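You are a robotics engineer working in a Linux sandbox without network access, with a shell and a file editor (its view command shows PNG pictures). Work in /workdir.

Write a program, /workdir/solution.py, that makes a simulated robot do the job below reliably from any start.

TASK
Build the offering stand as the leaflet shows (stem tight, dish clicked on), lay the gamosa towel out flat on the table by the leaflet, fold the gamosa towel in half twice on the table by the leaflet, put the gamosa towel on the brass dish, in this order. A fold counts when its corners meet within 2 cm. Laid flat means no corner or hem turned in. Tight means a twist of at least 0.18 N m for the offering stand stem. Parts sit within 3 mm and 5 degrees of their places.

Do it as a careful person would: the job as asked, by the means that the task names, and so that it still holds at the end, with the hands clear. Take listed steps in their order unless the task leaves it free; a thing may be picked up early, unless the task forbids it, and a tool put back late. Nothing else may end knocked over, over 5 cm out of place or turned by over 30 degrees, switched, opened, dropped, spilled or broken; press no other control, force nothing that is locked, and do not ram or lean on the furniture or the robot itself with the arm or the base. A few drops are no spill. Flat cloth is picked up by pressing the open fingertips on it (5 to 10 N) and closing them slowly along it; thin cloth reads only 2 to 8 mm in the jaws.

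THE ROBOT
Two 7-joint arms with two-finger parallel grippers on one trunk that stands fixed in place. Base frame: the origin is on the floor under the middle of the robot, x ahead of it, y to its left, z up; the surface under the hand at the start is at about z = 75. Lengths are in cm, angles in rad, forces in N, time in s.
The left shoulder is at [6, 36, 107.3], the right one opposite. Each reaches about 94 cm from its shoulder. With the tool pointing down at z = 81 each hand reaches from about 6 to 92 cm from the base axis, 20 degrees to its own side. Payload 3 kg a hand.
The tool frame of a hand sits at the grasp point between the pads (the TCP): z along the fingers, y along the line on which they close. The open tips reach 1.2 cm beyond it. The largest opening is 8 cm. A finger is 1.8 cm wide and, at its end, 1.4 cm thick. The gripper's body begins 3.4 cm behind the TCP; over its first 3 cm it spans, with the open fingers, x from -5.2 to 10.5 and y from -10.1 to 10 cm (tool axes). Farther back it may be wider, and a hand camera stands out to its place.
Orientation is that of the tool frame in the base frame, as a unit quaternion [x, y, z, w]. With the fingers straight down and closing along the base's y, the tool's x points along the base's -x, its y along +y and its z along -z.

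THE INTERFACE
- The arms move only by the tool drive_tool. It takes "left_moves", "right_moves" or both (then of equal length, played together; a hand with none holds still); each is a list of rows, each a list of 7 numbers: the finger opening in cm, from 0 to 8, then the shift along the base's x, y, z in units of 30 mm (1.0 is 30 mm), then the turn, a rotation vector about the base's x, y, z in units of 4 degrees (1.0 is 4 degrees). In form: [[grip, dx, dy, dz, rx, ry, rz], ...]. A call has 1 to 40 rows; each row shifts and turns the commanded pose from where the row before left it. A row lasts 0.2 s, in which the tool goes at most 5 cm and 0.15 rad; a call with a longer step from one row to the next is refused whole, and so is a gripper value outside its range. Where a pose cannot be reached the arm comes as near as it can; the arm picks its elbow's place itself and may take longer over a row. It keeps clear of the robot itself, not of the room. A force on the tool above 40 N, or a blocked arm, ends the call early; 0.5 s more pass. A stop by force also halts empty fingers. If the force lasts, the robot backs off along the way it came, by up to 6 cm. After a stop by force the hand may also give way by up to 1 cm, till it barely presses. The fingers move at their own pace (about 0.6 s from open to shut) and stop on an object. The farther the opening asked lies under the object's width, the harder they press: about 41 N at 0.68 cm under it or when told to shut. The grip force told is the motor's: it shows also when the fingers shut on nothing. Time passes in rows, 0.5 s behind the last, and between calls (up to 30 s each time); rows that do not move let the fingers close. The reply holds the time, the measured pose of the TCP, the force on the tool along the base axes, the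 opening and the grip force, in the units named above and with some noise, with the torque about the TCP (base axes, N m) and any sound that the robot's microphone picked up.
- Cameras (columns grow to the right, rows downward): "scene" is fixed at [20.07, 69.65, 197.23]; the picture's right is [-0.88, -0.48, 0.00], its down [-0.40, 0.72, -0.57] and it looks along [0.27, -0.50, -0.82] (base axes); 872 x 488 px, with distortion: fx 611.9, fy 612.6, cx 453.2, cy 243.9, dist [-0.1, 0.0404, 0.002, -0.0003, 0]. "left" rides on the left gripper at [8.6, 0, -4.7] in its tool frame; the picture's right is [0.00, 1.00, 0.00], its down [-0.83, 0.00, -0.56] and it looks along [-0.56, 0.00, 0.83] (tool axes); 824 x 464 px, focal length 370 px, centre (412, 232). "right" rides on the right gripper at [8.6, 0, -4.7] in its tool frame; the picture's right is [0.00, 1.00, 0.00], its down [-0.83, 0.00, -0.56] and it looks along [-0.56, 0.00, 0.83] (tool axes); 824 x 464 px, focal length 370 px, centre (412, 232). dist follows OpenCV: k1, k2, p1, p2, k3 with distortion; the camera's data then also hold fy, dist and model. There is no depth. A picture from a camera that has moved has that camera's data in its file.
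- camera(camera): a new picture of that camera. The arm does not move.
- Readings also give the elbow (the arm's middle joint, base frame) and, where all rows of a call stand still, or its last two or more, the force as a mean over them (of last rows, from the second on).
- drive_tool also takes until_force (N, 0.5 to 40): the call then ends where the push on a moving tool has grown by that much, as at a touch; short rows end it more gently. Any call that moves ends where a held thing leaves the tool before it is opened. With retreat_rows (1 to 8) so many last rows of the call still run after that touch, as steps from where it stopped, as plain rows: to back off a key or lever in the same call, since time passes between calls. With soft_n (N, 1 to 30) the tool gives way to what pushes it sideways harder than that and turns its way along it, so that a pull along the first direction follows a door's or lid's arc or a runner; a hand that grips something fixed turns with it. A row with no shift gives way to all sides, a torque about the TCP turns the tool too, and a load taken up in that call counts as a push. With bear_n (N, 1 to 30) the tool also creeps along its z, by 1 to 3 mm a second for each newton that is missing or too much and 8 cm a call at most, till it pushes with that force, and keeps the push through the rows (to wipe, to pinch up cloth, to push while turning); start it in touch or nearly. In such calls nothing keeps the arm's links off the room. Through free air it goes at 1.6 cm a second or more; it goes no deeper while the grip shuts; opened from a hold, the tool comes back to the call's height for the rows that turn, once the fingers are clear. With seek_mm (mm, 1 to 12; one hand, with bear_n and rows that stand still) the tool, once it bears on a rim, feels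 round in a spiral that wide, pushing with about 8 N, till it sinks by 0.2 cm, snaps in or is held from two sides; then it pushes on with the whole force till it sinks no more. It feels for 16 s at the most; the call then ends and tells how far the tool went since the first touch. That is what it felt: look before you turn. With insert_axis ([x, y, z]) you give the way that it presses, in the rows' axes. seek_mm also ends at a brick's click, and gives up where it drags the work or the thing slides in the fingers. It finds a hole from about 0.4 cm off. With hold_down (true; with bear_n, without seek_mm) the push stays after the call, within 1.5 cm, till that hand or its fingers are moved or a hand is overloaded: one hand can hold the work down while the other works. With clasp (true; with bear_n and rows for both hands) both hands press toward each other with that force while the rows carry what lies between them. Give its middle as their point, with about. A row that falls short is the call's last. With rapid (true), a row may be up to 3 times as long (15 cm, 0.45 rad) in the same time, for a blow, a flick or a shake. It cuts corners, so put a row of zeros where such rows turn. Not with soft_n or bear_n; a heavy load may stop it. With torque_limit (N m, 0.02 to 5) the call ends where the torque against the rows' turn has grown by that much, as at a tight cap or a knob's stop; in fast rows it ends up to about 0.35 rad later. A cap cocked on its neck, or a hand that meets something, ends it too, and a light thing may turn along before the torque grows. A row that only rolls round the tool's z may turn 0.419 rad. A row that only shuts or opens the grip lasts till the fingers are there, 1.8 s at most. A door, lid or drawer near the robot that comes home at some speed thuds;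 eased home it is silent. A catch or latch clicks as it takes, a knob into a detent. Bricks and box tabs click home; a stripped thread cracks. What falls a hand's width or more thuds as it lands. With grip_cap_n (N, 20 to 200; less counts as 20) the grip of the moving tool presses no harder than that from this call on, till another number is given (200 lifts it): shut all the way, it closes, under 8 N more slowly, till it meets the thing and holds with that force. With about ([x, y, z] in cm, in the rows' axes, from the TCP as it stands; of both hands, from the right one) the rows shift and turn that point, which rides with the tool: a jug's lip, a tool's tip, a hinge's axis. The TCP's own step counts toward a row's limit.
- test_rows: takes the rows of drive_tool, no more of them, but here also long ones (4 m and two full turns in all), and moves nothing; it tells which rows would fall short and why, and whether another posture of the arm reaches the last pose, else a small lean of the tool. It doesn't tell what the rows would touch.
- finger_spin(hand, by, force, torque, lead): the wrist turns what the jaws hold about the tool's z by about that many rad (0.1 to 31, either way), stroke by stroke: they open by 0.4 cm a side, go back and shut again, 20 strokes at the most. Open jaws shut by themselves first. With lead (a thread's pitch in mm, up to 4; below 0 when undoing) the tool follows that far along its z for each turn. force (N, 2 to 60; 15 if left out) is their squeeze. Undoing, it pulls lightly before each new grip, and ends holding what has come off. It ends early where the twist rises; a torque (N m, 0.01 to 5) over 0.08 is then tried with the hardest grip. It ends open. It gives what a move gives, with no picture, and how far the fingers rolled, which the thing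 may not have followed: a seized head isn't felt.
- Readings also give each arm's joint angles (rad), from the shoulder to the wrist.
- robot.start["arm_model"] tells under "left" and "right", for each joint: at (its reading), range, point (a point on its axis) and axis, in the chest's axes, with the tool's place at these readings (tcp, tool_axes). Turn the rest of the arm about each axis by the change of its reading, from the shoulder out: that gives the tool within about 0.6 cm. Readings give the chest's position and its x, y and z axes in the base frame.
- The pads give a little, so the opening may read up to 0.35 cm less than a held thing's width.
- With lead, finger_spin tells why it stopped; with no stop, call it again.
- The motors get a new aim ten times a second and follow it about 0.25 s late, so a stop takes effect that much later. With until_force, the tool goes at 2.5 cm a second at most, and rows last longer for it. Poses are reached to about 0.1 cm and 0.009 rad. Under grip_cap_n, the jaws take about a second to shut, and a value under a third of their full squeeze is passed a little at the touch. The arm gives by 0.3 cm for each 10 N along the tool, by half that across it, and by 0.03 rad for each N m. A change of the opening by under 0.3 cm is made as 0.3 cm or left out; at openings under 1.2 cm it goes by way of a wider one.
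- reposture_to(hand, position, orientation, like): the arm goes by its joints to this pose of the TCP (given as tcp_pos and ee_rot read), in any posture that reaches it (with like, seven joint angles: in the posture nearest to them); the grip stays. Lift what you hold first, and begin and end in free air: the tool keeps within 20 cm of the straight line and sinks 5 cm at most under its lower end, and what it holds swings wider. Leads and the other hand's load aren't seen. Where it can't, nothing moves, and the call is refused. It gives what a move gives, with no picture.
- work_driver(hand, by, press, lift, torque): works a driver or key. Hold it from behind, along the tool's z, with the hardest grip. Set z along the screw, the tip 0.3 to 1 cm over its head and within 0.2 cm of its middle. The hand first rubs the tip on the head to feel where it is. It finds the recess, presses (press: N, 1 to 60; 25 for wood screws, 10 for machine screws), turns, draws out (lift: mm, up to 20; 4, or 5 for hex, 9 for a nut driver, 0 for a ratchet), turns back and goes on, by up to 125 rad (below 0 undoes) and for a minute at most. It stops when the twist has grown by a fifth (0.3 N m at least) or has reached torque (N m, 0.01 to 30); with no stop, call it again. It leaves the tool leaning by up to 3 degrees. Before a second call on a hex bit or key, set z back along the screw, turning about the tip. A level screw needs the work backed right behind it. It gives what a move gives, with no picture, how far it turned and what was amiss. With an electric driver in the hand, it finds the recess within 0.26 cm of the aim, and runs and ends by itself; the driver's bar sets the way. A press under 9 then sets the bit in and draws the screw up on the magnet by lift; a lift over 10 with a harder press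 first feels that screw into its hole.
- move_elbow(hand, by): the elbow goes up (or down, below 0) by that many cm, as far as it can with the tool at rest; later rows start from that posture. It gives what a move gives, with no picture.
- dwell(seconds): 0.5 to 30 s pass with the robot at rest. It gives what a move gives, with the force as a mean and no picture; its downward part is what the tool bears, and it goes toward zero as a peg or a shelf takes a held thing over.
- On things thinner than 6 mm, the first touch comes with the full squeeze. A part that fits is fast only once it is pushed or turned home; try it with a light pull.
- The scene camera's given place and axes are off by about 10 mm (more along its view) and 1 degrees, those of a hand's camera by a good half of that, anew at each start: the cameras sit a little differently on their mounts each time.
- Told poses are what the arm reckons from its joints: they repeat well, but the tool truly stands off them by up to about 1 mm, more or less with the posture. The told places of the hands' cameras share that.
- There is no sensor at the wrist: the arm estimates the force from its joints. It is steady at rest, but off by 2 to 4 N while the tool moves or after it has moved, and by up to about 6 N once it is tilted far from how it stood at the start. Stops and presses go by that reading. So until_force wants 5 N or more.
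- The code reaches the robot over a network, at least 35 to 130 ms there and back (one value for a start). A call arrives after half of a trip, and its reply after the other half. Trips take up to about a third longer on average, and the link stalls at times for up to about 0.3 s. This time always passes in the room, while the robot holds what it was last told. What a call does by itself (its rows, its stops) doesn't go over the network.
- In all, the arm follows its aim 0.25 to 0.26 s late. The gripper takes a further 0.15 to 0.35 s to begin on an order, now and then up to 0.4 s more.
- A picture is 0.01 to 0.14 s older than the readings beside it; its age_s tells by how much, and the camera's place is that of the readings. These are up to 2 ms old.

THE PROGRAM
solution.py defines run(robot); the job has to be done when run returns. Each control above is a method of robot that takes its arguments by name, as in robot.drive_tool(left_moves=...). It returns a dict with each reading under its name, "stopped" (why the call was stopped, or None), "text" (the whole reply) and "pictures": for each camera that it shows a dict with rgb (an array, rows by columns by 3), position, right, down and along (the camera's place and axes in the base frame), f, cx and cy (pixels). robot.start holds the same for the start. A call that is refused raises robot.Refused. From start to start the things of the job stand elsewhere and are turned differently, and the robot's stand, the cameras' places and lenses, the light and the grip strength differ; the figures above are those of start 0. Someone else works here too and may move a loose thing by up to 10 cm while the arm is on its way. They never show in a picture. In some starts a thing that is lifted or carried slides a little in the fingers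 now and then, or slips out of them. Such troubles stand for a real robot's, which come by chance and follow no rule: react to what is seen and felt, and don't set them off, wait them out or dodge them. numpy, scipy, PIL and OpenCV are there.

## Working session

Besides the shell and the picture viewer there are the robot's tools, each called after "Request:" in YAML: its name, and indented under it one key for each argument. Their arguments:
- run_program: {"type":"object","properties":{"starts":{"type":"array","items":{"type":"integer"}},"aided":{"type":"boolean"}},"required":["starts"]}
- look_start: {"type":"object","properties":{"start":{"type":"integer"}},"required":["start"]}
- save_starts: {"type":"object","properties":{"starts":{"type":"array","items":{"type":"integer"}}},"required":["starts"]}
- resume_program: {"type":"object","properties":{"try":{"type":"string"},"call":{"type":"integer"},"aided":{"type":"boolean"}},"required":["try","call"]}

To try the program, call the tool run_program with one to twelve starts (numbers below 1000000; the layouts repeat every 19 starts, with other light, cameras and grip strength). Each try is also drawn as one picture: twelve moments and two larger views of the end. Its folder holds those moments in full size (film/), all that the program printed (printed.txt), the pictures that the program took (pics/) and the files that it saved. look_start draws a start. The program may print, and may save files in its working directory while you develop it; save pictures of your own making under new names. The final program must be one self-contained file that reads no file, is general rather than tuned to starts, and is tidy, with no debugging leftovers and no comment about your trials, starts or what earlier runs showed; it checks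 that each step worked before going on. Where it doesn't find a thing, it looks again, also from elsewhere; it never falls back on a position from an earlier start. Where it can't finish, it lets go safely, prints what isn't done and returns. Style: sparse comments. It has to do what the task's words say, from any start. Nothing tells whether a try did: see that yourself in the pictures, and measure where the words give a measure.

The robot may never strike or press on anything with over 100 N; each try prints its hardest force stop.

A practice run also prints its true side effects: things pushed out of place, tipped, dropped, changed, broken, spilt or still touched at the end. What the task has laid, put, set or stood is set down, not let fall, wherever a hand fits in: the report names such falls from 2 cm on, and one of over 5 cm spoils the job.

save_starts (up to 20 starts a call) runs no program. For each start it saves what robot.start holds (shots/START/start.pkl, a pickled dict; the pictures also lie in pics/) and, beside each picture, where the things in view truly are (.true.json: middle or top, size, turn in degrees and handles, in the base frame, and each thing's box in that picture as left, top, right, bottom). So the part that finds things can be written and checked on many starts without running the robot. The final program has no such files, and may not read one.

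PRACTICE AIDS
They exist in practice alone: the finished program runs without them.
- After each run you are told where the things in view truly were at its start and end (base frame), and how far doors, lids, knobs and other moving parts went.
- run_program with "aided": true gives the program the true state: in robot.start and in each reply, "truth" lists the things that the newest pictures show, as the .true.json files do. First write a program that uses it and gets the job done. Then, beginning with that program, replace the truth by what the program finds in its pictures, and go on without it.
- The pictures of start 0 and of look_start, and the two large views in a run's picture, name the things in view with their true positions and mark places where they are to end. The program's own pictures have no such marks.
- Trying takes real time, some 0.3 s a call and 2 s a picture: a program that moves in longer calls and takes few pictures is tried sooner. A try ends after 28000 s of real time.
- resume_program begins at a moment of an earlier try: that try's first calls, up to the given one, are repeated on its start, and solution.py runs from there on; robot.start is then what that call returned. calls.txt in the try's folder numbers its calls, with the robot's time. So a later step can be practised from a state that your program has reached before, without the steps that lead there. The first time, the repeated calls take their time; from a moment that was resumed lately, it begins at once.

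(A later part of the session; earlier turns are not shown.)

Request:
run_program:
  starts: [209,210,211,213,214,216,217,218,220,222,224,226]
  aided: true

```text
start 209: the program ran to its end; ended at 1016 s after 506 calls; force stops 0; side effects: xo towel is still touched; picture: runs/133_start209/film.png
truly, at the start (base frame, cm): offering stand foot middle [77.1, -29.3, 80.3], turned -91.0 degrees; petal ring middle [59.9, -17.0, 75.6], turned -21.0 degrees; silver collar middle [61.4, -27.8, 76.0], turned -9.0 degrees; offering stand stem middle [60.2, -37.5, 77.4], turned -160.0 degrees; brass dish middle [74.0, -4.0, 76.7], turned -90.0 degrees; gamosa towel middle [67.5, 26.8, 76.9], its own corners [[61.3, 30.7, 76.1], [61.1, 17.8, 78.3], [70.0, 12.0, 76.1], [73.4, 31.8, 75.1]], 28% lying open; table by the leaflet top [74.5, 0.0, 75.0], turned -90.0 degrees; brass dish top [74.0, -4.0, 76.5], turned -90.0 degrees
truly, at the end (base frame, cm): brass dish middle [77.2, -29.4, 91.7], turned -91.0 degrees; gamosa towel middle [66.9, 33.5, 80.7], its own corners [[67.3, 14.6, 75.3], [64.2, 37.1, 92.0], [61.6, 38.3, 75.1], [66.6, 27.7, 75.1]], 26% lying open; table by the leaflet top [74.5, 0.0, 75.0], turned -90.0 degrees; brass dish top [77.2, -29.4, 91.5], turned -91.0 degrees; offering stand leaflet middle [100.0, 0.0, 88.3], turned -90.0 degrees
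STATE 188 {'dish': [25.02, -29.41]} real 311 cpu 11 drive_ 134/251s camera 36/35s repost 2/5s test_r 16/6s robot 298 <18.2,11.8R0.6> ot18,12L <17.8,12.8R0.5 9.4,17.3L0.4> p0.29 <19.1,5.5R0.9 19.5,14.4L0.7> p0.29 TO <10.3,15.1L0.9> curl10.3,15.0:1.0 <10.4,15.1L0.9 11.9,23.1R0.3> curl10.3,15.0:1.0 p0.19 span35.2/0.32/0.19 
 W258 39 lay 28.5,-4.1,75.1 29.0,36.1,75.1 3.9,38.7,75.2 1.9,-2.0,75.3 0.99 75.6  <4.0,38.6R0.9 1.9,-2.4L0.9 28.1,-4.5R0.8> b-0.06 b0.09 b0.02 b1.39 UNB30,36 <4.2,38.5R0.9 1.9,-2.3L0.9 28.1,-4.7R0.8> ot28,-4R <4.2,38.5R0.9 4.5,30.1L0.3> curl4.7,38.7:1.0 p0.29 <1.8,-1.3L0.9 1.8,7.3R0.3> curl1.7,-0.9:1.0 p0.00 <1.2,-0.7L1.0 1.6,7.2R0.3> curl1.0,-0.4:1.0 p0.22 span35.0/0.32/0.22 
 W310 43 lay 29.6,-4.0,75.1 28.9,36.2,75.1 3.7,37.7,75.3 3.2,-2.8,75.2 1.0 75.7  <29.5,-4.2R1.0 3.2,-3.0L1.0 3.8,37.7R0.9> b0.05 b-0.02 b0.29 b1.36 UNB30,36 <3.2,-2.8L0.9 3.9,37.6R0.9 29.3,-4.4R0.9 29.9,37.0L0.6> p0.22/0.00 Starting over with the towel: the middle of the towel was not caught.
<2.7,35.4R1.0 2.7,-1.2L0.9 28.9,-3.6R0.9> ot29,-4R <3.0,35.1R0.9 4.1,26.3L0.3> curl3.4,35.3:1.0 p0.29 <2.8,-1.1L0.9 2.8,7.2R0.3> curl2.8,-1.0:1.0 p0.29 span35.2/0.32/0.32 
 W393 47 lay 30.2,-3.8,75.1 28.4,36.5,75.1 3.1,37.3,75.2 3.7,-3.2,75.1 1.0 75.7  <3.6,-3.5L0.9 3.3,37.3R0.9 29.7,-4.4R0.9> b-0.06 b0.07 b0.29 b1.22 UNB29,36 <3.3,37.2R0.9 3.6,-3.4L0.9 29.6,-4.2R0.9> ot30,-4R <30.0,-3.7R0.9> curl30.0,-4.0:1.0 p0.26 <> p0.54 TO <> p0.26 TO <28.7,18.9R0.9 23.6,22.8L0.8> Could not lay the towel flat: no second corner showed.

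 W450 51 drop_off 10.1,31.3,75.1 27.9,18.6,76.3 24.1,6.7,75.1 13.0,34.6,75.5 0.3 80.1  <> <28.5,18.7R0.5 24.0,6.4L0.5 23.6,22.1L0.4> ot24,7L <28.4,18.7R0.8 22.6,22.9L0.4> p0.00 <28.8,20.3R0.8 25.2,8.2L0.4 22.1,26.6R0.3> p0.06 <28.9,21.1R0.5 22.0,26.6R0.3> p0.06 <28.5,22.4R0.5 26.5,10.8L0.4 21.5,27.3R0.3> p0.06 Could not lay the towel flat: the corner was not caught.
<> <28.4,23.2R0.5> ot26,12L <28.2,23.4R0.4> p0.29 CAP

END real 1442 cpu 27 drive_ 386/1268s camera 69/76s repost 16/40s test_r 27/8s dwell 6/17s move_e 2/2s robot 1015

start 210: the program ran to its end; ended at 754 s after 419 calls; force stops 0; side effects: none; picture: runs/133_start210/film.png
truly, at the start (base frame, cm): offering stand foot middle [70.2, -34.2, 80.3], turned -90.0 degrees; petal ring middle [55.2, -24.2, 75.6], turned 9.0 degrees; silver collar middle [54.6, -32.8, 76.0], turned -16.0 degrees; offering stand stem middle [54.6, -42.1, 77.4], turned -167.0 degrees; brass dish middle [69.0, -9.0, 76.7], turned -90.0 degrees; gamosa towel middle [62.5, 21.8, 76.9], its own corners [[56.2, 25.7, 76.1], [56.1, 12.8, 78.3], [65.0, 7.1, 76.1], [68.4, 26.9, 75.1]], 28% lying open; table by the leaflet top [69.5, -5.0, 75.0], turned -90.0 degrees; brass dish top [69.0, -9.0, 76.5], turned -90.0 degrees; offering stand leaflet middle [95.0, -5.0, 88.3], turned -90.0 degrees
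truly, at the end (base frame, cm): offering stand foot middle [71.4, -34.2, 80.3], turned -135.0 degrees; brass dish middle [71.4, -34.2, 91.8], turned -121.0 degrees; gamosa towel middle [70.3, -33.8, 92.0], its own corners [[70.0, -45.6, 91.7], [69.9, -45.2, 91.9], [69.3, -45.5, 92.0], [70.3, -45.2, 92.5]], 27% lying open; table by the leaflet top [69.5, -5.0, 75.0], turned -90.0 degrees; brass dish top [71.4, -34.2, 91.5], turned -121.0 degrees

  !call 180 it slipped out of the fingers [('r', [6.9, -4.4, 89.5], 0.0)] []
Could not click the dish on: it slipped out of the fingers.
STATE 228 {'dish': [23.87, -29.58]} real 397 cpu 11 drive_ 158/327s camera 43/40s repost 3/8s test_r 24/7s robot 365 <17.8,11.5R0.7> ot18,12R <17.6,12.2R0.4 9.1,17.0L0.4> p0.28 <18.3,3.4R0.9> p0.25 TO <26.9,3.6R0.9 10.3,15.2L0.9> curl10.4,14.9:1.0 <10.5,15.2L0.8 12.1,23.2R0.3> curl10.3,15.1:1.0 p0.20 span34.7/0.28/0.20 
 W299 41 lay 29.5,-4.4,75.1 29.9,36.9,75.3 3.3,37.3,75.3 2.9,-2.9,75.1 0.97 75.7  <29.8,-4.5R1.0 30.4,37.0L1.0 3.5,37.5R1.0 3.0,-3.0L1.0> b-0.03 b-0.03 b0.19 b0.35 
 W310 42 smooth 29.6,-4.2,75.2 29.9,36.9,75.3 3.4,37.9,75.4 3.0,-3.3,75.1 0.98 75.6  <29.9,-4.3R1.0 3.2,-3.3L1.0 3.7,38.1R0.9 30.4,37.0L0.9> p0.25/0.25 
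 W339 43 fold_across 29.7,4.5,75.1 28.6,5.0,75.1 1.9,5.6,75.1 3.0,4.9,75.1 0.52 76.8  PAIRS 1.2 1.3 tc3.3,5.1@89:1.0 out29.7,4.5 top29.6,4.5 chk0.9 out2.2,5.1 top3.3,5.1 chk1.4 tc-2.8,5.1@61:1.0 
 W349 44 draw_out 20.2,-8.0,75.1 19.4,-7.1,75.1 -3.5,6.2,74.0 -3.1,5.1,74.8 0.52 76.8  PAIRS 1.2 1.4 c0.28 l0.73 A[ 1.8 -2.6] D[ 1.2 -3. ] 
  !call 367 a pose was out of reach [('l', [9.3, 18.5, 88.5], 0.73), ('r', [3.6, 4.2, 87.4], 0.28)] ['right hand out of reach, approached as far as the arm can: row 9 (row 9: the arm would meet the other arm; short by 1.3 cm and 0.052 rad)']
out4.4,1.1 top4.8,1.5 tc5.4,1.0@92:1.0 chk1.0 
 W391 46 packet 4.4,1.2,75.1 4.8,1.6,75.3 4.0,1.5,75.6 4.9,1.0,75.8 0.24 77.0  SPREAD 1.0/1.0 tc-3.5,6.2@29:1.0 
 W399 46 draw_out -3.7,6.8,74.2 -3.2,6.6,74.5 -3.7,7.3,75.0 -3.7,6.3,75.1 0.27 77.0  SPREAD 1.0/1.0 c0.42 tc23.3,-40.7@122:1.0 out22.6,-41.0 top23.3,-40.6 chk0.8 
 W413 48 offer 22.5,-41.1,91.7 22.4,-40.7,91.9 21.8,-41.0,92.0 22.8,-40.7,92.5 0.27 93.2  SPREAD 1.0/1.2 
END real 1120 cpu 16 drive_ 294/968s camera 65/67s repost 13/27s test_r 35/10s dwell 4/12s move_e 8/16s robot 753

start 211: the program ran to its end; ended at 704 s after 378 calls; force stops 0; side effects: none; picture: runs/133_start211/film.png
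truly, at the start (base frame, cm): offering stand foot middle [65.0, -30.5, 80.3], turned -90.0 degrees; petal ring middle [48.4, -17.5, 75.6], turned 8.0 degrees; silver collar middle [50.0, -28.0, 76.0], turned 5.0 degrees; offering stand stem middle [49.0, -37.3, 77.4], turned -170.0 degrees; brass dish middle [64.0, -4.0, 76.7], turned -90.0 degrees; gamosa towel middle [57.5, 26.8, 76.9], its own corners [[51.2, 30.7, 76.1], [51.1, 17.8, 78.3], [60.0, 12.1, 76.1], [63.4, 31.9, 75.1]], 28% lying open; table by the leaflet top [64.5, 0.0, 75.0], turned -90.0 degrees; brass dish top [64.0, -4.0, 76.5], turned -90.0 degrees; offering stand leaflet middle [90.0, 0.0, 88.3], turned -90.0 degrees
truly, at the end (base frame, cm): offering stand foot middle [64.9, -30.5, 80.3], turned -88.0 degrees; petal ring middle [64.9, -30.6, 82.0], turned 10.0 degrees; silver collar middle [64.9, -30.4, 83.6], turned 9.0 degrees; brass dish middle [64.9, -30.5, 91.7], turned -135.0 degrees; gamosa towel middle [63.6, -29.7, 92.0], its own corners [[63.3, -41.6, 91.7], [62.6, -41.2, 92.1], [62.3, -41.2, 92.2], [63.2, -41.0, 92.6]], 27% lying open; table by the leaflet top [64.5, 0.0, 75.0], turned -90.0 degrees; brass dish top [64.9, -30.5, 91.5], turned -135.0 degrees
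STATE 185 {'dish': [22.39, -30.4]} real 326 cpu 10 drive_ 131/265s camera 36/35s repost 2/6s test_r 16/5s robot 298 <17.5,11.9R1.0> ot18,12R <17.6,12.4R0.5 8.8,17.2L0.4> p0.29 <> p0.29 TO <11.8,14.2L0.9> curl11.7,14.0:1.0 <11.8,14.1L0.9 12.7,22.5R0.3> curl11.6,14.0:1.0 p0.00 <11.0,14.2L1.0 12.4,22.9R0.3> curl11.2,14.5:1.0 p0.24 span34.8/0.31/0.24 
 W262 40 lay 29.9,-3.9,75.1 30.4,37.7,75.4 4.0,37.7,75.1 3.6,-2.6,75.1 1.0 75.8  <29.7,-4.1R1.0 30.7,37.6L1.0 3.9,37.6R0.9 3.6,-2.8L0.9> b0.08 b0.09 b0.12 b0.17 
 W273 40 smooth 29.9,-3.8,75.2 30.5,37.7,75.4 4.0,38.4,75.4 3.6,-3.2,75.1 1.0 75.5  <29.7,-4.0R0.9 30.7,37.8L0.9 3.6,-3.3L0.9 4.1,38.4R0.9> p0.26/0.26 
 W303 42 fold_across 30.4,5.2,75.2 29.5,5.5,75.1 2.9,5.5,75.1 3.8,4.9,75.6 0.52 76.7  PAIRS 1.0 1.2 tc3.8,4.8@90:1.0 out30.0,5.1 top30.0,5.1 chk0.0 out2.9,4.8 top3.8,4.9 chk1.2 tc-2.7,4.7@61:1.0 
 W313 42 draw_out 20.5,-8.2,75.2 19.9,-7.5,75.1 -3.1,5.7,74.5 -2.8,4.8,75.3 0.51 76.7  PAIRS 0.9 1.2 c0.26 l0.50 A[ 1.2 -2.5] D[ 1.7 -2.4] out3.9,1.4 top4.6,1.6 tc4.9,1.1@92:1.0 chk1.0 
 W350 45 packet 4.5,1.1,75.1 4.5,1.6,75.5 4.1,1.7,75.7 4.9,1.2,76.1 0.26 77.2  SPREAD 0.9/1.1 tc-3.5,5.8@29:1.0 
 W358 45 draw_out -3.6,6.4,74.4 -3.2,6.7,75.1 -3.4,7.0,75.2 -3.4,6.1,75.7 0.27 77.1  SPREAD 0.9/1.3 c0.43 tc20.7,-41.0@117:1.0 out20.2,-41.7 top20.7,-41.0 chk0.9 
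 W372 46 offer 20.8,-41.6,91.7 20.1,-41.2,92.1 19.8,-41.2,92.2 20.7,-41.0,92.6 0.27 93.3  SPREAD 1.1/1.2 
END real 1024 cpu 16 drive_ 272/888s camera 59/66s repost 12/27s test_r 27/7s dwell 4/11s move_e 4/4s robot 704

start 213: the program ran to its end; ended at 670 s after 375 calls; force stops 0; side effects: none; picture: runs/133_start213/film.png
truly, at the start (base frame, cm): offering stand foot middle [60.0, -35.5, 80.3], turned -90.0 degrees; petal ring middle [46.0, -24.7, 75.6], turned 20.0 degrees; silver collar middle [44.3, -33.3, 76.0], turned 2.0 degrees; offering stand stem middle [42.0, -42.8, 77.4], turned -153.0 degrees; brass dish middle [59.0, -9.0, 76.7], turned -90.0 degrees; gamosa towel middle [52.5, 21.8, 76.9], its own corners [[46.2, 25.7, 76.1], [46.1, 12.8, 78.3], [55.0, 7.1, 76.1], [58.4, 26.9, 75.1]], 28% lying open; table by the leaflet top [59.5, -5.0, 75.0], turned -90.0 degrees; brass dish top [59.0, -9.0, 76.5], turned -90.0 degrees; offering stand leaflet middle [85.0, -5.0, 88.3], turned -90.0 degrees
truly, at the end (base frame, cm): offering stand foot middle [60.0, -35.7, 80.3], turned -86.0 degrees; brass dish middle [60.0, -35.7, 91.8], turned -141.0 degrees; gamosa towel middle [58.8, -35.0, 92.0], its own corners [[58.3, -47.1, 91.7], [57.5, -46.6, 92.0], [57.5, -46.4, 92.2], [58.8, -44.8, 93.4]], 27% lying open; table by the leaflet top [59.5, -5.0, 75.0], turned -90.0 degrees; brass dish top [60.0, -35.7, 91.5], turned -141.0 degrees
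STATE 188 {'dish': [22.74, -30.72]} real 331 cpu 10 drive_ 134/268s camera 36/35s repost 2/6s test_r 16/5s robot 296 <17.7,11.8R0.9> ot18,12R <17.7,12.3R0.5 9.1,17.1L0.4> p0.29 <12.3,2.6R0.9> p0.25 TO <10.9,14.7L0.7> curl10.7,13.9:1.0 <11.1,14.6L0.6 12.2,22.3R0.3> curl10.6,14.0:1.0 p0.21 span34.9/0.29/0.23 
 W256 39 lay 28.3,-4.9,75.1 30.4,36.5,76.1 4.1,38.1,75.5 2.5,-1.3,76.6 1.0 76.6  <31.0,36.9L1.0 4.3,38.0R1.0 28.5,-5.2R1.0 2.0,-2.4L0.9> b-0.11 b0.35 b0.08 b0.19 
 W267 39 smooth 28.2,-4.6,75.1 30.4,36.4,76.1 4.2,38.9,75.5 2.6,-1.7,76.4 1.0 76.4  <30.9,36.8L1.0 4.5,38.8R1.0 28.4,-4.9R1.0 2.1,-2.5L0.9> p0.21/0.27 
 W298 41 fold_across 29.5,4.5,75.1 28.6,4.9,75.1 2.0,5.4,75.1 3.7,5.7,76.7 0.53 76.7  PAIRS 1.0 2.4 tc3.2,4.9@89:1.0 out29.6,4.5 top29.5,4.5 chk0.7 out2.5,5.2 top3.2,5.2 chk0.7 tc-2.9,5.0@61:1.0 
 W308 41 draw_out 20.0,-8.0,75.1 19.4,-7.2,75.1 -3.6,5.9,74.2 -2.4,5.5,76.4 0.52 76.5  PAIRS 1.0 2.5 c0.27 l0.25 A[ 1.1 -1.2] D[ 1.9 -2.6] out3.8,0.1 top4.2,1.1 tc4.9,0.1@90:1.0 chk1.2 
 W347 44 packet 4.0,0.1,75.1 3.9,1.0,75.4 3.8,0.6,75.6 5.6,1.3,76.7 0.27 78.0  SPREAD 2.0/2.6 tc-3.3,6.2@29:1.0 
 W355 44 draw_out -3.7,6.8,74.4 -3.0,7.3,75.1 -3.4,7.3,75.2 -2.2,6.0,76.5 0.27 77.9  SPREAD 1.8/2.7 c0.44 tc21.4,-41.5@119:1.0 out20.6,-42.2 top21.4,-41.5 chk1.0 
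 W369 45 offer 20.8,-42.1,91.7 20.0,-41.6,92.0 20.0,-41.4,92.2 21.3,-39.8,93.4 0.27 93.4  SPREAD 2.4/2.9 
END real 968 cpu 16 drive_ 270/836s camera 58/61s repost 12/27s test_r 27/8s dwell 4/10s move_e 4/5s robot 669

start 214: the program ran to its end; ended at 956 s after 480 calls; force stops 2, the hardest at 40 N; side effects: xo towel is still touched; picture: runs/133_start214/film.png
truly, at the start (base frame, cm): offering stand foot middle [61.0, -40.0, 80.3], turned -91.0 degrees; petal ring middle [43.4, -27.0, 75.6], turned 20.0 degrees; silver collar middle [43.2, -37.3, 76.0], turned -3.0 degrees; offering stand stem middle [45.6, -47.0, 77.5], turned -105.0 degrees; brass dish middle [59.0, -14.0, 76.7], turned -90.0 degrees; gamosa towel middle [52.5, 16.8, 76.9], its own corners [[46.3, 20.7, 76.1], [46.1, 7.8, 78.3], [55.0, 2.0, 76.1], [58.4, 21.8, 75.1]], 28% lying open; table by the leaflet top [59.5, -10.0, 75.0], turned -90.0 degrees; brass dish top [59.0, -14.0, 76.5], turned -90.0 degrees
truly, at the end (base frame, cm): offering stand foot middle [61.1, -40.8, 80.3], turned -138.0 degrees; brass dish middle [61.1, -40.8, 91.8], turned -123.0 degrees; gamosa towel middle [54.5, -3.8, 103.8], its own corners [[52.5, -3.3, 89.0], [51.2, -5.9, 120.4], [54.0, -3.0, 103.0], [57.3, -0.8, 82.4]], 15% lying open; table by the leaflet top [59.5, -10.0, 75.0], turned -90.0 degrees; brass dish top [61.1, -40.8, 91.5], turned -123.0 degrees

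  !call 56 it slipped out of the fingers [('r', [7.0, -27.5, 88.1], 0.9)] []
Could not put the silver collar on the rod: it slipped out of the fingers.
STATE 225 {'dish': [23.74, -30.76]} real 370 cpu 12 drive_ 155/298s camera 43/39s repost 3/8s test_r 24/8s robot 341 <17.5,12.1R0.8> ot18,12R <17.6,12.6R0.5 9.1,17.3L0.4> p0.26 <14.8,3.9R0.9> p0.22 TO <26.8,3.6R0.9 11.3,15.9L0.8> curl11.0,15.7:1.0 <11.6,16.0L0.7 13.1,24.0R0.3> curl11.3,15.6:1.0 p0.27 
  !call 264 it slipped out of the fingers [('l', [16.4, 32.6, 105.9], 0.26), ('r', [16.5, 7.3, 105.9], 0.0)] []
Could not lay the towel flat: it slipped out of the fingers.

 W270 40 drop_off 17.5,13.8,76.2 16.1,37.1,76.4 16.3,36.4,77.8 10.5,21.4,75.8 0.23 80.6  <10.5,21.2L1.0> ot11,21L <10.8,21.4L0.9> p0.00 <11.1,20.0L0.6 13.2,23.1R0.3 11.1,28.3R0.3> p0.00 <12.6,17.4L0.5 13.6,21.1R0.3> p0.00 <14.5,19.8R0.3 13.6,16.1L0.3> p0.19 SHUF <> <> ot22,7R 
  !call 320 the arm met something [('l', [20.7, 9.7, 76.2], 4.4)] []

  !call 321 the arm met something [('l', [20.7, 9.7, 76.2], 0.37)] []
p0.37 <> p0.37 TO <> p0.42 TO <> Could not lay the towel flat: no second corner showed.

 W360 46 drop_off 11.7,32.4,78.7 14.1,18.2,75.9 25.5,6.5,75.8 17.9,41.9,75.8 0.24 81.8  <> <14.1,18.0L0.5> ot26,6R p0.38 <> p0.40 TO <> p0.40 TO <> Could not lay the towel flat: no second corner showed.

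 W415 50 drop_off 27.4,9.4,75.2 14.6,36.9,76.0 12.1,28.9,75.5 12.0,20.8,76.5 0.28 81.4  <> <11.8,20.3L0.5> ot27,11L <12.0,20.4L0.6 13.0,25.0L0.3> p0.00 <11.9,18.2L0.4 12.5,23.0L0.3> p0.00 <13.2,21.4L0.3> p0.00 <15.0,22.1R0.3> p0.34 SHUF <> <> ot16,11L p0.22 SHUF <> <> ot15,0R p0.27 CAP

END real 1445 cpu 29 drive_ 363/1281s camera 71/72s repost 10/33s test_r 30/11s dwell 6/16s robot 956

start 216: the program ran to its end; ended at 701 s after 408 calls; force stops 0; side effects: none; picture: runs/133_start216/film.png
truly, at the start (base frame, cm): offering stand foot middle [54.1, -35.2, 80.3], turned -89.0 degrees; petal ring middle [42.5, -23.0, 75.6], turned 6.0 degrees; silver collar middle [40.3, -33.6, 76.0], turned 2.0 degrees; offering stand stem middle [36.5, -42.3, 77.4], turned -161.0 degrees; brass dish middle [54.0, -9.0, 76.7], turned -90.0 degrees; gamosa towel middle [47.5, 21.8, 76.9], its own corners [[41.2, 25.7, 76.1], [41.1, 12.8, 78.3], [50.0, 7.1, 76.1], [53.4, 26.9, 75.1]], 28% lying open; table by the leaflet top [54.5, -5.0, 75.0], turned -90.0 degrees; brass dish top [54.0, -9.0, 76.5], turned -90.0 degrees; offering stand leaflet middle [80.0, -5.0, 88.3], turned -90.0 degrees
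truly, at the end (base frame, cm): offering stand foot middle [54.9, -34.4, 80.3], turned -97.0 degrees; brass dish middle [54.9, -34.4, 91.8], turned -123.0 degrees; gamosa towel middle [54.0, -33.5, 92.0], its own corners [[53.6, -45.5, 91.7], [53.1, -44.8, 91.9], [53.1, -45.1, 92.0], [54.0, -45.0, 92.6]], 27% lying open; table by the leaflet top [54.5, -5.0, 75.0], turned -90.0 degrees; brass dish top [54.9, -34.4, 91.5], turned -123.0 degrees

  !call 54 it slipped out of the fingers [('r', [7.8, -28.4, 86.2], 0.0)] []
Could not put the silver collar on the rod: it slipped out of the fingers.
STATE 214 {'dish': [22.45, -29.37]} real 342 cpu 12 drive_ 144/273s camera 43/38s repost 3/7s test_r 24/7s robot 308 <17.4,12.1R0.9> ot18,12R <17.4,12.6R0.4 8.9,17.4L0.4> p0.31 <17.4,4.0R0.9> p0.28 TO <10.4,15.1L0.9 28.4,4.4R0.7> curl10.6,15.2:1.0 <10.3,15.2L0.9 12.1,23.6R0.3> curl10.3,15.3:1.0 p0.00 <10.3,15.3L0.9 11.9,23.3R0.3> curl10.5,15.2:1.0 p0.22 span34.7/0.31/0.22 
 W291 40 lay 29.7,-3.9,75.4 28.9,37.7,75.4 2.4,37.1,75.2 3.0,-3.2,75.1 0.98 75.8  <28.9,38.0L1.0 29.8,-4.0R1.0 2.4,37.2R1.0 3.0,-3.2L0.9> b-0.12 b-0.06 b0.04 b0.33 
 W302 40 smooth 29.6,-3.8,75.5 28.8,37.5,75.4 2.4,37.6,75.5 3.0,-3.8,75.1 1.0 75.5  <29.6,-3.9R1.0 3.0,-3.8L0.9 28.9,37.7L0.9 2.3,37.8R0.9> p0.28/0.22 
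 W330 42 fold_across 29.8,4.6,75.6 28.9,5.2,75.1 2.3,5.6,75.1 3.1,4.9,75.2 0.52 76.6  PAIRS 1.1 1.2 tc3.2,5.0@90:1.0 out29.7,4.6 top29.6,4.8 chk1.2 out2.5,5.1 top3.3,5.1 chk1.0 tc-3.4,4.9@46:1.0 
 W341 43 draw_out 15.7,-13.6,75.6 15.5,-12.5,75.1 -3.4,6.0,74.2 -3.5,5.0,75.0 0.52 76.6  PAIRS 1.2 1.3 c0.28 l0.50 A[ 1.3 -2.6] D[ 2.  -2.4] out4.1,1.1 top4.4,1.7 tc4.8,1.5@87:1.0 chk0.7 
 W378 45 packet 4.4,1.2,75.1 4.4,2.0,75.3 4.0,1.7,75.6 4.7,1.2,75.9 0.27 77.2  SPREAD 0.9/1.0 tc-3.8,5.6@31:1.0 
 W387 45 draw_out -3.8,5.9,73.9 -3.3,6.4,74.5 -3.8,6.4,74.7 -3.8,5.6,75.1 0.27 77.2  SPREAD 0.9/1.2 c0.45 tc21.5,-39.8@121:1.0 out20.8,-40.3 top21.5,-39.8 chk0.9 
 W402 47 offer 21.1,-40.5,91.7 20.6,-39.8,91.9 20.6,-40.1,92.0 21.5,-40.0,92.6 0.27 94.0  SPREAD 0.9/1.2 
END real 1047 cpu 17 drive_ 284/900s camera 66/70s repost 13/29s test_r 37/11s dwell 4/12s move_e 4/4s robot 701

start 217: the program ran to its end; ended at 689 s after 382 calls; force stops 0; side effects: none; picture: runs/133_start217/film.png
truly, at the start (base frame, cm): offering stand foot middle [53.9, -29.9, 80.3], turned -87.0 degrees; petal ring middle [39.5, -19.8, 75.6], turned 3.0 degrees; silver collar middle [40.3, -27.1, 76.0], turned -9.0 degrees; offering stand stem middle [39.0, -37.1, 77.4], turned -150.0 degrees; brass dish middle [54.0, -4.0, 76.7], turned -90.0 degrees; gamosa towel middle [47.5, 26.8, 76.9], its own corners [[41.2, 30.7, 76.1], [41.1, 17.8, 78.3], [50.0, 12.1, 76.1], [53.4, 31.9, 75.1]], 28% lying open; table by the leaflet top [54.5, 0.0, 75.0], turned -90.0 degrees; brass dish top [54.0, -4.0, 76.5], turned -90.0 degrees; offering stand leaflet middle [80.0, 0.0, 88.3], turned -90.0 degrees
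truly, at the end (base frame, cm): offering stand foot middle [54.7, -29.3, 80.3], turned -113.0 degrees; brass dish middle [54.7, -29.3, 91.8], turned -141.0 degrees; gamosa towel middle [54.1, -28.2, 92.0], its own corners [[52.9, -40.0, 91.7], [52.4, -39.4, 91.8], [52.2, -39.7, 92.3], [53.3, -39.7, 92.4]], 27% lying open; table by the leaflet top [54.5, 0.0, 75.0], turned -90.0 degrees; brass dish top [54.7, -29.3, 91.5], turned -141.0 degrees
STATE 185 {'dish': [22.24, -29.24]} real 322 cpu 10 drive_ 131/264s camera 36/34s repost 2/5s test_r 16/4s robot 288 <17.4,12.1R0.8> ot18,12R <17.3,12.8R0.5 8.9,17.4L0.4> p0.30 <14.9,3.6R0.9> p0.30 TO <10.6,15.3L0.9> curl10.6,15.1:1.0 <10.6,15.2L0.9 13.4,23.3R0.3> curl10.5,15.2:1.0 p0.00 <10.1,15.4L0.9 11.5,23.4R0.3> curl10.0,15.6:1.0 p0.19 span34.7/0.30/0.22 
 W264 39 lay 29.6,-4.0,75.1 28.8,37.4,75.1 2.2,36.9,75.2 3.0,-3.2,75.1 0.98 75.8  <29.3,-4.4R0.9 3.0,-3.3L0.9 2.4,36.8R0.9 28.8,37.5L0.9> b-0.21 b-0.03 b0.35 b0.44 
 W275 40 smooth 29.6,-3.7,75.1 28.6,37.3,75.1 2.2,37.5,75.5 3.2,-3.9,75.1 1.0 75.6  <28.7,37.5L1.0 2.2,37.7R1.0 29.5,-4.1R0.9 3.1,-4.0L0.9> p0.27/0.27 
 W304 41 fold_across 29.7,4.6,75.1 28.7,5.0,75.3 2.2,5.7,75.1 3.2,5.0,75.2 0.52 76.7  PAIRS 1.1 1.2 tc3.3,5.1@89:1.0 out29.5,4.5 top29.5,4.5 chk0.9 out2.4,5.2 top3.4,5.2 chk1.2 tc-3.1,5.4@46:1.0 
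 W315 42 draw_out 16.0,-12.9,75.1 15.5,-12.0,75.3 -3.3,6.6,74.2 -3.2,5.3,75.0 0.52 76.7  PAIRS 1.0 1.5 c0.27 l0.59 A[ 0.9 -2.8] D[ 1.6 -2.5] out4.1,1.6 top4.6,2.0 tc5.0,1.5@92:1.0 chk0.9 
 W352 44 packet 4.6,1.6,75.1 4.5,2.3,75.3 4.0,2.2,75.9 4.9,1.5,75.8 0.26 77.2  SPREAD 1.1/1.2 tc-3.7,6.0@29:1.0 
 W361 45 draw_out -3.6,6.4,74.1 -3.0,6.7,74.5 -3.5,7.2,75.3 -3.6,6.1,75.1 0.26 76.9  SPREAD 1.1/1.4 c0.43 tc20.9,-39.5@116:1.0 out20.2,-40.0 top20.9,-39.6 chk0.9 
 W376 46 offer 20.4,-40.0,91.7 19.9,-39.4,91.8 19.7,-39.7,92.3 20.8,-39.7,92.4 0.27 94.3  SPREAD 1.1/1.1 
END real 1001 cpu 15 drive_ 274/868s camera 59/64s repost 12/26s test_r 29/8s dwell 4/10s move_e 4/4s robot 689

start 218: the program ran to its end; ended at 1007 s after 539 calls; force stops 1, the hardest at 40 N; side effects: xo towel is still touched; picture: runs/133_start218/film.png
truly, at the start (base frame, cm): offering stand foot middle [50.0, -35.5, 80.3], turned -90.0 degrees; petal ring middle [35.0, -22.3, 75.6], turned 8.0 degrees; silver collar middle [35.6, -31.8, 76.0], turned -3.0 degrees; offering stand stem middle [31.3, -43.0, 77.4], turned -171.0 degrees; brass dish middle [49.0, -9.0, 76.7], turned -90.0 degrees; gamosa towel middle [42.5, 21.8, 76.9], its own corners [[36.3, 25.7, 76.1], [36.1, 12.8, 78.3], [45.0, 7.0, 76.1], [48.4, 26.8, 75.1]], 28% lying open; table by the leaflet top [49.5, -5.0, 75.0], turned -90.0 degrees; brass dish top [49.0, -9.0, 76.5], turned -90.0 degrees; offering stand leaflet middle [75.0, -5.0, 88.3], turned -90.0 degrees
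truly, at the end (base frame, cm): offering stand foot middle [64.5, -33.2, 80.3], turned -72.0 degrees; petal ring middle [64.5, -33.2, 82.0], turned 27.0 degrees; silver collar middle [64.6, -33.2, 83.6], turned 57.0 degrees; offering stand stem middle [64.5, -33.2, 87.9], turned 123.0 degrees; brass dish middle [64.5, -33.2, 91.8], turned -90.0 degrees; gamosa towel middle [47.0, 19.9, 76.4], its own corners [[49.9, 2.4, 77.4], [43.0, 26.7, 75.7], [42.6, 19.3, 78.0], [47.0, 7.7, 76.3]], 28% lying open; table by the leaflet top [49.5, -5.0, 75.0], turned -90.0 degrees; brass dish top [64.5, -33.2, 91.5], turned -90.0 degrees; offering stand leaflet middle [77.5, -5.2, 88.3], turned -84.0 degrees
Could not put the stem on the rod: the stem does not stand yet.
STATE 242 {'dish': [37.0, -28.42]} real 417 cpu 18 drive_ 157/328s camera 43/38s repost 4/8s test_r 38/20s robot 364 <17.3,11.6R0.8> ot18,12R <17.4,12.4R0.5 8.9,17.0L0.4> p0.26 <> p0.23 TO <22.4,8.5L0.9 13.7,17.5L0.9> curl14.0,17.0:1.0 <13.7,17.5L0.8 22.7,8.2L0.8 17.0,25.8R0.3> curl14.0,17.1:1.0 p0.00 <12.9,18.9L0.9 20.7,9.8L0.4 16.6,26.8R0.3> curl13.6,18.3:1.0 p0.26 span33.8/0.23/0.30 
 W323 42 lay 32.9,-3.2,75.1 32.2,38.2,75.1 5.8,37.4,75.1 6.6,-2.7,75.9 0.99 75.9  <32.4,38.6L1.0 33.2,-3.4R0.9 5.9,37.4R0.9 6.5,-3.2L0.8> b-0.10 b0.05 b0.57 b0.25 UNB33,-3 
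 W342 43 smooth 33.0,-3.1,75.1 32.2,38.2,75.1 6.0,38.1,75.2 6.7,-3.3,75.1 1.0 75.6  <33.1,-3.2R1.0 6.1,38.2R0.9 7.0,-3.4L0.9 32.5,38.5L0.9> p0.26/0.26 
 W369 44 fold_across 33.1,4.8,75.2 32.5,5.1,75.1 6.0,5.7,75.1 6.8,5.1,75.4 0.51 76.5  PAIRS 0.7 1.0 tc6.9,5.2@88:1.0 out33.3,4.7 top33.3,4.7 chk0.8 out6.2,5.2 top7.0,5.3 chk1.1 tc-3.0,5.2@33:1.0 
 W381 45 draw_out 11.4,-16.9,75.3 11.3,-16.2,75.1 -3.1,6.0,74.3 -3.3,5.1,74.9 0.52 76.5  PAIRS 0.7 1.1 c0.26 
  !call 397 the arm met something [('l', [13.8, 12.1, 76.6], 0.49)] []
l0.46 A[ 1.3 -1.9] D[ 1.8 -1.5] Starting over with the towel: the top corner does not lie flat.

 W409 47 drop_off 3.0,4.7,75.1 3.1,4.4,75.2 12.4,2.6,75.4 15.3,1.6,75.8 0.36 77.1  PAIRS 0.3 3.1 <3.1,4.3L0.9 15.6,1.2L0.7> ot3,4L p0.30 SHUF <> <> ot17,5R p0.36 
  !call 444 a pose was out of reach [('r', [18.0, 17.4, 101.4], 7.99)] ['right hand out of reach, approached as far as the arm can: row 15 (row 15: the arm would meet the other arm; short by 1.2 cm and 0.017 rad)']
<13.0,17.4L0.9> <13.2,17.4L0.5 15.5,25.1L0.3> p0.00 <12.9,18.3L0.4 19.9,18.5L0.3> p0.20 span34.4/0.33/0.20 
 W501 51 lay 14.2,2.4,75.1 8.1,35.6,75.1 2.7,36.6,76.7 6.3,0.8,75.1 0.44 78.9  <> <> ot15,5L <> p0.23 SHUF <> <6.6,2.7L0.5> ot7,3L <7.0,3.0L0.4> p0.20 SHUF <> <> ot24,7R CAP

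END real 1449 cpu 32 drive_ 387/1242s camera 72/79s repost 13/26s test_r 50/23s dwell 9/24s move_e 8/18s robot 1007

start 220: the program ran to its end; ended at 1007 s after 536 calls; force stops 2, the hardest at 40 N; side effects: xo towel on the floor; picture: runs/133_start220/film.png
truly, at the start (base frame, cm): offering stand foot middle [48.1, -34.0, 80.3], turned -132.0 degrees; petal ring middle [44.9, -13.0, 75.6], turned -67.0 degrees; silver collar middle [35.5, -19.0, 76.0], turned -58.0 degrees; offering stand stem middle [29.0, -25.5, 77.4], turned 154.0 degrees; brass dish middle [63.6, -12.7, 76.7], turned -135.0 degrees; gamosa towel middle [80.8, 13.6, 76.9], its own corners [[79.1, 20.8, 76.1], [70.0, 11.8, 78.3], [72.1, 1.5, 76.1], [88.5, 13.1, 75.1]], 28% lying open; table by the leaflet top [66.8, -10.3, 75.0], turned -135.0 degrees; brass dish top [63.6, -12.7, 76.5], turned -135.0 degrees; offering stand leaflet middle [84.8, -28.3, 88.3], turned -135.0 degrees
truly, at the end (base frame, cm): offering stand foot middle [50.4, -32.4, 80.3], turned -151.0 degrees; brass dish middle [50.4, -32.4, 91.8], turned -166.0 degrees; gamosa towel middle [67.4, 22.5, 1.2], its own corners [[76.6, 42.3, 2.1], [68.3, 15.9, 0.1], [53.6, 2.6, 0.5], [71.4, 33.0, 1.9]], 31% lying open; table by the leaflet top [66.8, -10.3, 75.0], turned -135.0 degrees; brass dish top [50.4, -32.4, 91.5], turned -166.0 degrees
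2,3.0R0.3> curl3.4,-5.2:1.0 p0.23 SHUF <> <14.9,18.5L0.6> ot-3,8R <14.5,18.6L0.7> p0.26 SHUF <18.8,6.5R0.9> ot18,6R <17.3,6.3R0.7 17.8,9.4R0.3> curl19.2,9.8:0.9 p0.27 <> p0.40 TO <> 
  !call 370 the arm met something [('r', [17.3, 16.9, 76.4], 2.31)] []
p0.26 TO <> Could not lay the towel flat: no second corner showed.

 W384 49 drop_off 6.9,33.1,77.0 24.5,27.6,75.1 22.6,13.3,75.4 9.7,42.5,75.1 0.26 81.2  <7.5,34.3R0.8 16.2,33.2L0.7> ot21,19L <7.8,33.7R0.7 17.0,32.5L0.5 16.3,44.9L0.3> p0.33 <11.0,13.4L0.8> <11.1,13.4L0.8 10.3,21.6L0.3> p0.29 span34.4/0.34/0.29 
  !call 432 a pose was out of reach [('l', [15.6, 30.0, 83.1], 4.37), ('r', [12.5, -0.0, 80.7], 4.39)] ['left hand out of reach, approached as far as the arm can: row 21 (row 21: joint 5 at its end (1 is at the shoulder); short by 2.4 cm and 0.017 rad)']

  !call 437 a pose was out of reach [('l', [15.6, 30.0, 82.9], 4.37), ('r', [12.5, -0.1, 79.6], 4.39)] ['left hand out of reach, approached as far as the arm can: row 1 (row 1: joint 5 at its end (1 is at the shoulder); short by 2.1 cm and 0.017 rad)']

  !call 442 a pose was out of reach [('l', [15.6, 30.0, 82.6], 4.37), ('r', [12.4, 0.0, 79.6], 4.39)] ['left hand out of reach, approached as far as the arm can: row 1 (row 1: joint 5 at its end (1 is at the shoulder); short by 1.9 cm and 0.017 rad)']

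  !call 447 a pose was out of reach [('l', [15.6, 30.2, 82.1], 4.37), ('r', [12.5, -0.0, 79.6], 4.39)] ['left hand out of reach, approached as far as the arm can: row 1 (row 1: joint 5 at its end (1 is at the shoulder); short by 1.0 cm and 0.017 rad)']
Could not lay the towel flat: a pose was out of reach.
<> <> Could not lay the towel flat: the towel was not found within reach.
<> <> Could not lay the towel flat: the towel was not found within reach.
<> <> Could not lay the towel flat: the towel was not found within reach.
<> <> Could not lay the towel flat: the towel was not found within reach.
<> <> Could not lay the towel flat: the towel was not found within reach.
<> <> Could not lay the towel flat: the towel was not found within reach.
<> <> Could not lay the towel flat: the towel was not found within reach.
<> <> Could not lay the towel flat: the towel was not found within reach.
<> <> Could not lay the towel flat: the towel was not found within reach.
<> <> Could not lay the towel flat: the towel was not found within reach.
CAP

END real 1440 cpu 36 drive_ 359/1193s camera 79/80s repost 40/76s test_r 25/6s dwell 9/25s move_e 24/21s robot 1007

start 222: the program ran to its end; ended at 642 s after 353 calls; force stops 1, the hardest at 40 N; side effects: none; picture: runs/133_start222/film.png
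truly, at the start (base frame, cm): offering stand foot middle [61.3, -19.3, 80.3], turned -89.0 degrees; petal ring middle [42.3, -7.1, 75.6], turned 2.0 degrees; silver collar middle [42.7, -18.5, 76.0], turned -10.0 degrees; offering stand stem middle [44.0, -27.7, 77.4], turned -175.0 degrees; brass dish middle [59.0, 6.0, 76.7], turned -90.0 degrees; gamosa towel middle [52.5, 36.8, 76.9], its own corners [[46.2, 40.7, 76.1], [46.1, 27.8, 78.3], [54.9, 22.1, 76.1], [58.3, 41.9, 75.1]], 28% lying open; table by the leaflet top [59.5, 10.0, 75.0], turned -90.0 degrees; brass dish top [59.0, 6.0, 76.5], turned -90.0 degrees; offering stand leaflet middle [85.0, 10.0, 88.3], turned -90.0 degrees
truly, at the end (base frame, cm): offering stand foot middle [61.5, -19.6, 80.3], turned -101.0 degrees; petal ring middle [61.6, -19.7, 82.0], turned -5.0 degrees; brass dish middle [61.5, -19.6, 91.8], turned -136.0 degrees; gamosa towel middle [60.5, -18.8, 91.9], its own corners [[59.4, -30.5, 91.7], [58.9, -30.4, 91.8], [58.7, -30.1, 92.2], [59.7, -30.3, 92.2]], 27% lying open; table by the leaflet top [59.5, 10.0, 75.0], turned -90.0 degrees; brass dish top [61.5, -19.6, 91.5], turned -136.0 degrees
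STATE 194 {'dish': [24.05, -29.13]} real 347 cpu 10 drive_ 140/291s camera 36/33s repost 2/6s test_r 16/4s robot 315 <17.6,12.5R0.8> ot18,12R <17.8,13.1R0.5 9.2,17.8L0.4> p0.30 <7.6,16.3L0.7 20.4,6.0L0.6> curl7.9,15.8:1.0 <7.8,16.3L0.4> curl7.0,15.0:1.0 p0.24 span33.9/0.33/0.27 
 W251 38 lay 30.0,-4.0,75.1 29.5,37.7,75.6 3.0,37.4,75.1 3.3,-3.3,75.3 0.99 75.7  <30.1,-4.1R0.9 3.3,37.3R0.9 29.9,37.9L0.9 3.5,-3.6L0.8> b-0.11 b0.05 b0.22 b0.34 p0.21/0.21 
 W278 40 fold_across 29.5,4.6,75.2 28.7,5.2,75.1 2.2,5.7,75.1 2.7,5.0,75.2 0.51 76.8  PAIRS 0.9 1.0 tc3.1,4.9@89:1.0 out29.6,4.5 top29.4,4.6 chk1.0 out2.5,5.0 top3.2,4.9 chk0.9 tc-2.8,5.2@60:1.0 
 W288 40 draw_out 20.0,-8.0,75.2 19.7,-7.0,75.1 -3.3,6.2,74.4 -3.2,5.4,75.2 0.51 76.8  PAIRS 1.0 1.1 c0.27 
  !call 301 the arm met something [('l', [8.5, 19.3, 76.6], 1.26)] []
l0.45 A[ 1.3 -2.5] D[ 1.9 -2.4] out4.2,2.1 top4.7,2.1 tc5.6,1.3@95:1.0 chk1.6 
 W325 42 packet 4.6,1.9,75.1 4.7,2.2,75.3 4.3,2.5,75.5 5.1,1.7,75.5 0.26 76.7  SPREAD 1.1/1.1 tc-3.7,5.8@29:1.0 
 W333 43 draw_out -3.5,7.0,74.2 -3.2,7.0,74.5 -3.2,7.5,74.9 -3.5,6.5,74.7 0.27 76.6  SPREAD 1.0/1.1 c0.45 tc22.6,-39.7@117:1.0 out21.8,-40.1 top22.6,-39.7 chk0.8 
 W347 44 offer 21.9,-40.0,91.7 21.4,-39.9,91.8 21.2,-39.6,92.2 22.2,-39.8,92.2 0.27 93.2  SPREAD 1.0/1.0 
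END real 904 cpu 14 drive_ 253/784s camera 55/56s repost 11/24s test_r 26/7s dwell 4/10s move_e 4/4s robot 641

start 224: the program ran to its end; ended at 636 s after 363 calls; force stops 0; side effects: none; picture: runs/133_start224/film.png
truly, at the start (base frame, cm): offering stand foot middle [50.0, -35.5, 80.3], turned -90.0 degrees; petal ring middle [35.3, -23.1, 75.6], turned 12.0 degrees; silver collar middle [33.9, -32.6, 76.0], turned -20.0 degrees; offering stand stem middle [34.8, -41.8, 77.4], turned -164.0 degrees; brass dish middle [49.0, -9.0, 76.7], turned -90.0 degrees; gamosa towel middle [42.5, 21.8, 76.9], its own corners [[36.2, 25.7, 76.1], [36.1, 12.8, 78.3], [45.0, 7.1, 76.1], [48.4, 26.8, 75.1]], 28% lying open; table by the leaflet top [49.5, -5.0, 75.0], turned -90.0 degrees; brass dish top [49.0, -9.0, 76.5], turned -90.0 degrees; offering stand leaflet middle [75.0, -5.0, 88.3], turned -90.0 degrees; jar lid middle [90.0, -5.0, 86.1], turned 102.0 degrees
truly, at the end (base frame, cm): offering stand foot middle [52.0, -35.8, 80.3], turned -111.0 degrees; brass dish middle [52.0, -35.8, 91.8], turned -105.0 degrees; gamosa towel middle [51.2, -34.4, 92.0], its own corners [[50.9, -46.4, 91.7], [51.1, -46.4, 91.8], [50.1, -45.7, 92.2], [51.4, -45.3, 92.3]], 27% lying open; table by the leaflet top [49.5, -5.0, 75.0], turned -90.0 degrees; brass dish top [52.0, -35.8, 91.5], turned -105.0 degrees
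STATE 188 {'dish': [24.63, -30.73]} real 322 cpu 10 drive_ 134/262s camera 36/35s repost 2/5s test_r 16/4s robot 286 <17.3,11.9R0.7> ot18,12R <17.6,12.8R0.5 9.0,17.5L0.4> p0.25 <12.5,12.3L0.9> curl12.6,12.3:1.0 <12.4,12.3L0.9 12.3,20.8R0.3> curl12.5,12.4:1.0 p0.00 <12.2,13.2L0.9> curl12.3,13.0:1.0 p0.28 span34.9/0.25/0.35 
 W251 39 lay 33.3,-3.2,75.1 32.9,38.5,75.1 6.4,38.0,75.6 6.7,-2.7,75.1 1.0 75.7  <32.7,38.5L1.0 6.5,37.9R0.9 6.9,-2.9L0.9 33.2,-3.3R0.8> b-0.07 b0.10 b0.13 b0.10 p0.25/0.25 
 W281 41 fold_across 34.4,5.3,75.1 33.3,5.3,75.1 6.7,5.7,75.1 7.7,5.0,75.3 0.5 77.7  PAIRS 1.1 1.2 tc8.0,4.9@91:1.0 out33.2,5.6 top33.2,5.6 chk0.0 out7.0,5.0 top8.0,5.0 chk1.1 tc-2.7,4.9@33:1.0 
 W293 41 draw_out 11.5,-17.4,75.2 10.9,-16.5,75.1 -2.8,6.3,74.8 -2.9,5.1,75.0 0.51 77.6  PAIRS 1.1 1.2 c0.25 l0.51 A[ 1.2 -2. ] D[ 0.7 -2.2] out4.6,1.4 top4.9,1.4 tc5.5,2.0@90:1.0 chk1.1 
 W332 43 packet 4.5,1.6,75.1 5.0,1.5,75.3 4.3,2.7,75.8 5.3,2.1,75.7 0.26 76.7  SPREAD 1.4/1.5 tc-3.6,6.2@29:1.0 
 W342 44 draw_out -4.2,6.6,73.5 -4.0,6.2,73.8 -3.6,7.4,74.9 -3.6,6.2,74.9 0.27 76.7  SPREAD 1.3/1.7 c0.44 tc24.0,-40.3@119:1.0 out23.5,-41.5 top24.1,-40.3 chk1.3 
 W357 45 offer 23.4,-41.4,91.7 23.6,-41.4,91.8 22.6,-40.7,92.2 23.9,-40.3,92.3 0.27 93.3  SPREAD 1.4/1.4 
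END real 935 cpu 14 drive_ 258/809s camera 56/59s repost 11/24s test_r 30/10s dwell 4/9s move_e 4/4s robot 635

start 226: the program ran to its end; ended at 708 s after 379 calls; force stops 1, the hardest at 40 N; side effects: none; picture: runs/133_start226/film.png
truly, at the start (base frame, cm): offering stand foot middle [49.1, -34.8, 80.3], turned -89.0 degrees; petal ring middle [34.0, -23.9, 75.6], turned -11.0 degrees; silver collar middle [32.2, -31.8, 76.0], turned 1.0 degrees; offering stand stem middle [33.1, -42.2, 77.4], turned -157.0 degrees; brass dish middle [49.0, -9.0, 76.7], turned -90.0 degrees; gamosa towel middle [42.5, 21.8, 76.9], its own corners [[36.3, 25.7, 76.1], [36.1, 12.8, 78.3], [45.0, 7.0, 76.1], [48.4, 26.8, 75.1]], 28% lying open; table by the leaflet top [49.5, -5.0, 75.0], turned -90.0 degrees; brass dish top [49.0, -9.0, 76.5], turned -90.0 degrees; offering stand leaflet middle [75.0, -5.0, 88.3], turned -90.0 degrees
truly, at the end (base frame, cm): offering stand foot middle [49.5, -34.1, 80.3], turned -101.0 degrees; brass dish middle [49.5, -34.1, 91.8], turned -106.0 degrees; gamosa towel middle [48.9, -32.1, 92.2], its own corners [[48.5, -44.2, 91.7], [47.7, -44.2, 91.8], [47.1, -43.4, 92.1], [48.3, -43.2, 92.1]], 26% lying open; table by the leaflet top [49.5, -5.0, 75.0], turned -90.0 degrees; brass dish top [49.5, -34.1, 91.5], turned -106.0 degrees
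STATE 194 {'dish': [21.91, -29.04]} real 378 cpu 10 drive_ 140/317s camera 36/33s repost 2/8s test_r 16/6s robot 320 <17.1,12.1R0.9> ot18,12R <17.4,12.6R0.5 8.8,17.3L0.4> p0.26 <> p0.34 TO <14.1,14.4L0.9> curl14.1,14.4:1.0 <14.0,14.4L0.9 15.2,22.8R0.3> curl14.1,14.1:1.0 p0.00 <13.3,14.9L1.0> curl13.5,14.6:1.0 p0.23 span34.2/0.26/0.23 
 W270 41 lay 32.9,-3.8,75.1 33.1,37.9,75.3 6.8,38.3,75.7 6.5,-2.4,75.1 1.0 75.7  <6.7,38.4R1.0 32.5,-3.8R1.0 6.2,-2.4L0.9 33.1,38.0L0.9> b-0.10 b0.17 b0.16 b0.22 p0.21/0.21 
 W299 43 fold_across 34.1,4.6,75.1 33.1,5.2,75.1 6.6,5.6,75.1 7.4,5.1,75.1 0.52 76.5  PAIRS 0.9 1.2 tc7.3,5.2@89:1.0 out33.7,4.8 top33.7,4.8 chk0.7 out6.6,5.4 top7.4,5.4 chk0.9 tc-3.1,5.0@32:1.0 
 W311 43 draw_out 11.3,-17.6,75.1 11.1,-16.5,75.1 -2.9,6.0,74.5 -2.8,5.0,74.6 0.52 76.6  PAIRS 1.0 1.1 c0.26 
  !call 325 the arm met something [('l', [13.8, 11.6, 76.6], 0.68)] []
l0.65 A[ 0.9 -2. ] D[ 1.3 -1.8] out4.2,1.4 top4.5,1.8 tc5.1,2.1@90:1.0 chk1.1 
 W348 45 packet 4.5,1.4,75.1 4.7,1.8,75.3 4.4,2.6,75.6 5.2,2.1,75.5 0.27 77.0  SPREAD 1.2/1.3 tc-3.7,6.0@29:1.0 
 W358 46 draw_out -4.1,6.2,73.8 -3.7,6.3,74.5 -3.3,7.0,75.0 -3.4,6.0,75.1 0.27 77.0  SPREAD 1.1/1.6 c0.44 tc20.7,-38.1@117:1.0 out20.1,-39.3 top20.7,-38.1 chk1.3 
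 W373 47 offer 21.0,-39.2,91.7 20.2,-39.2,91.8 19.6,-38.4,92.1 20.8,-38.2,92.1 0.26 94.2  SPREAD 1.6/1.7 
END real 1039 cpu 14 drive_ 273/907s camera 57/59s repost 11/27s test_r 30/12s dwell 4/11s move_e 4/4s robot 708
```

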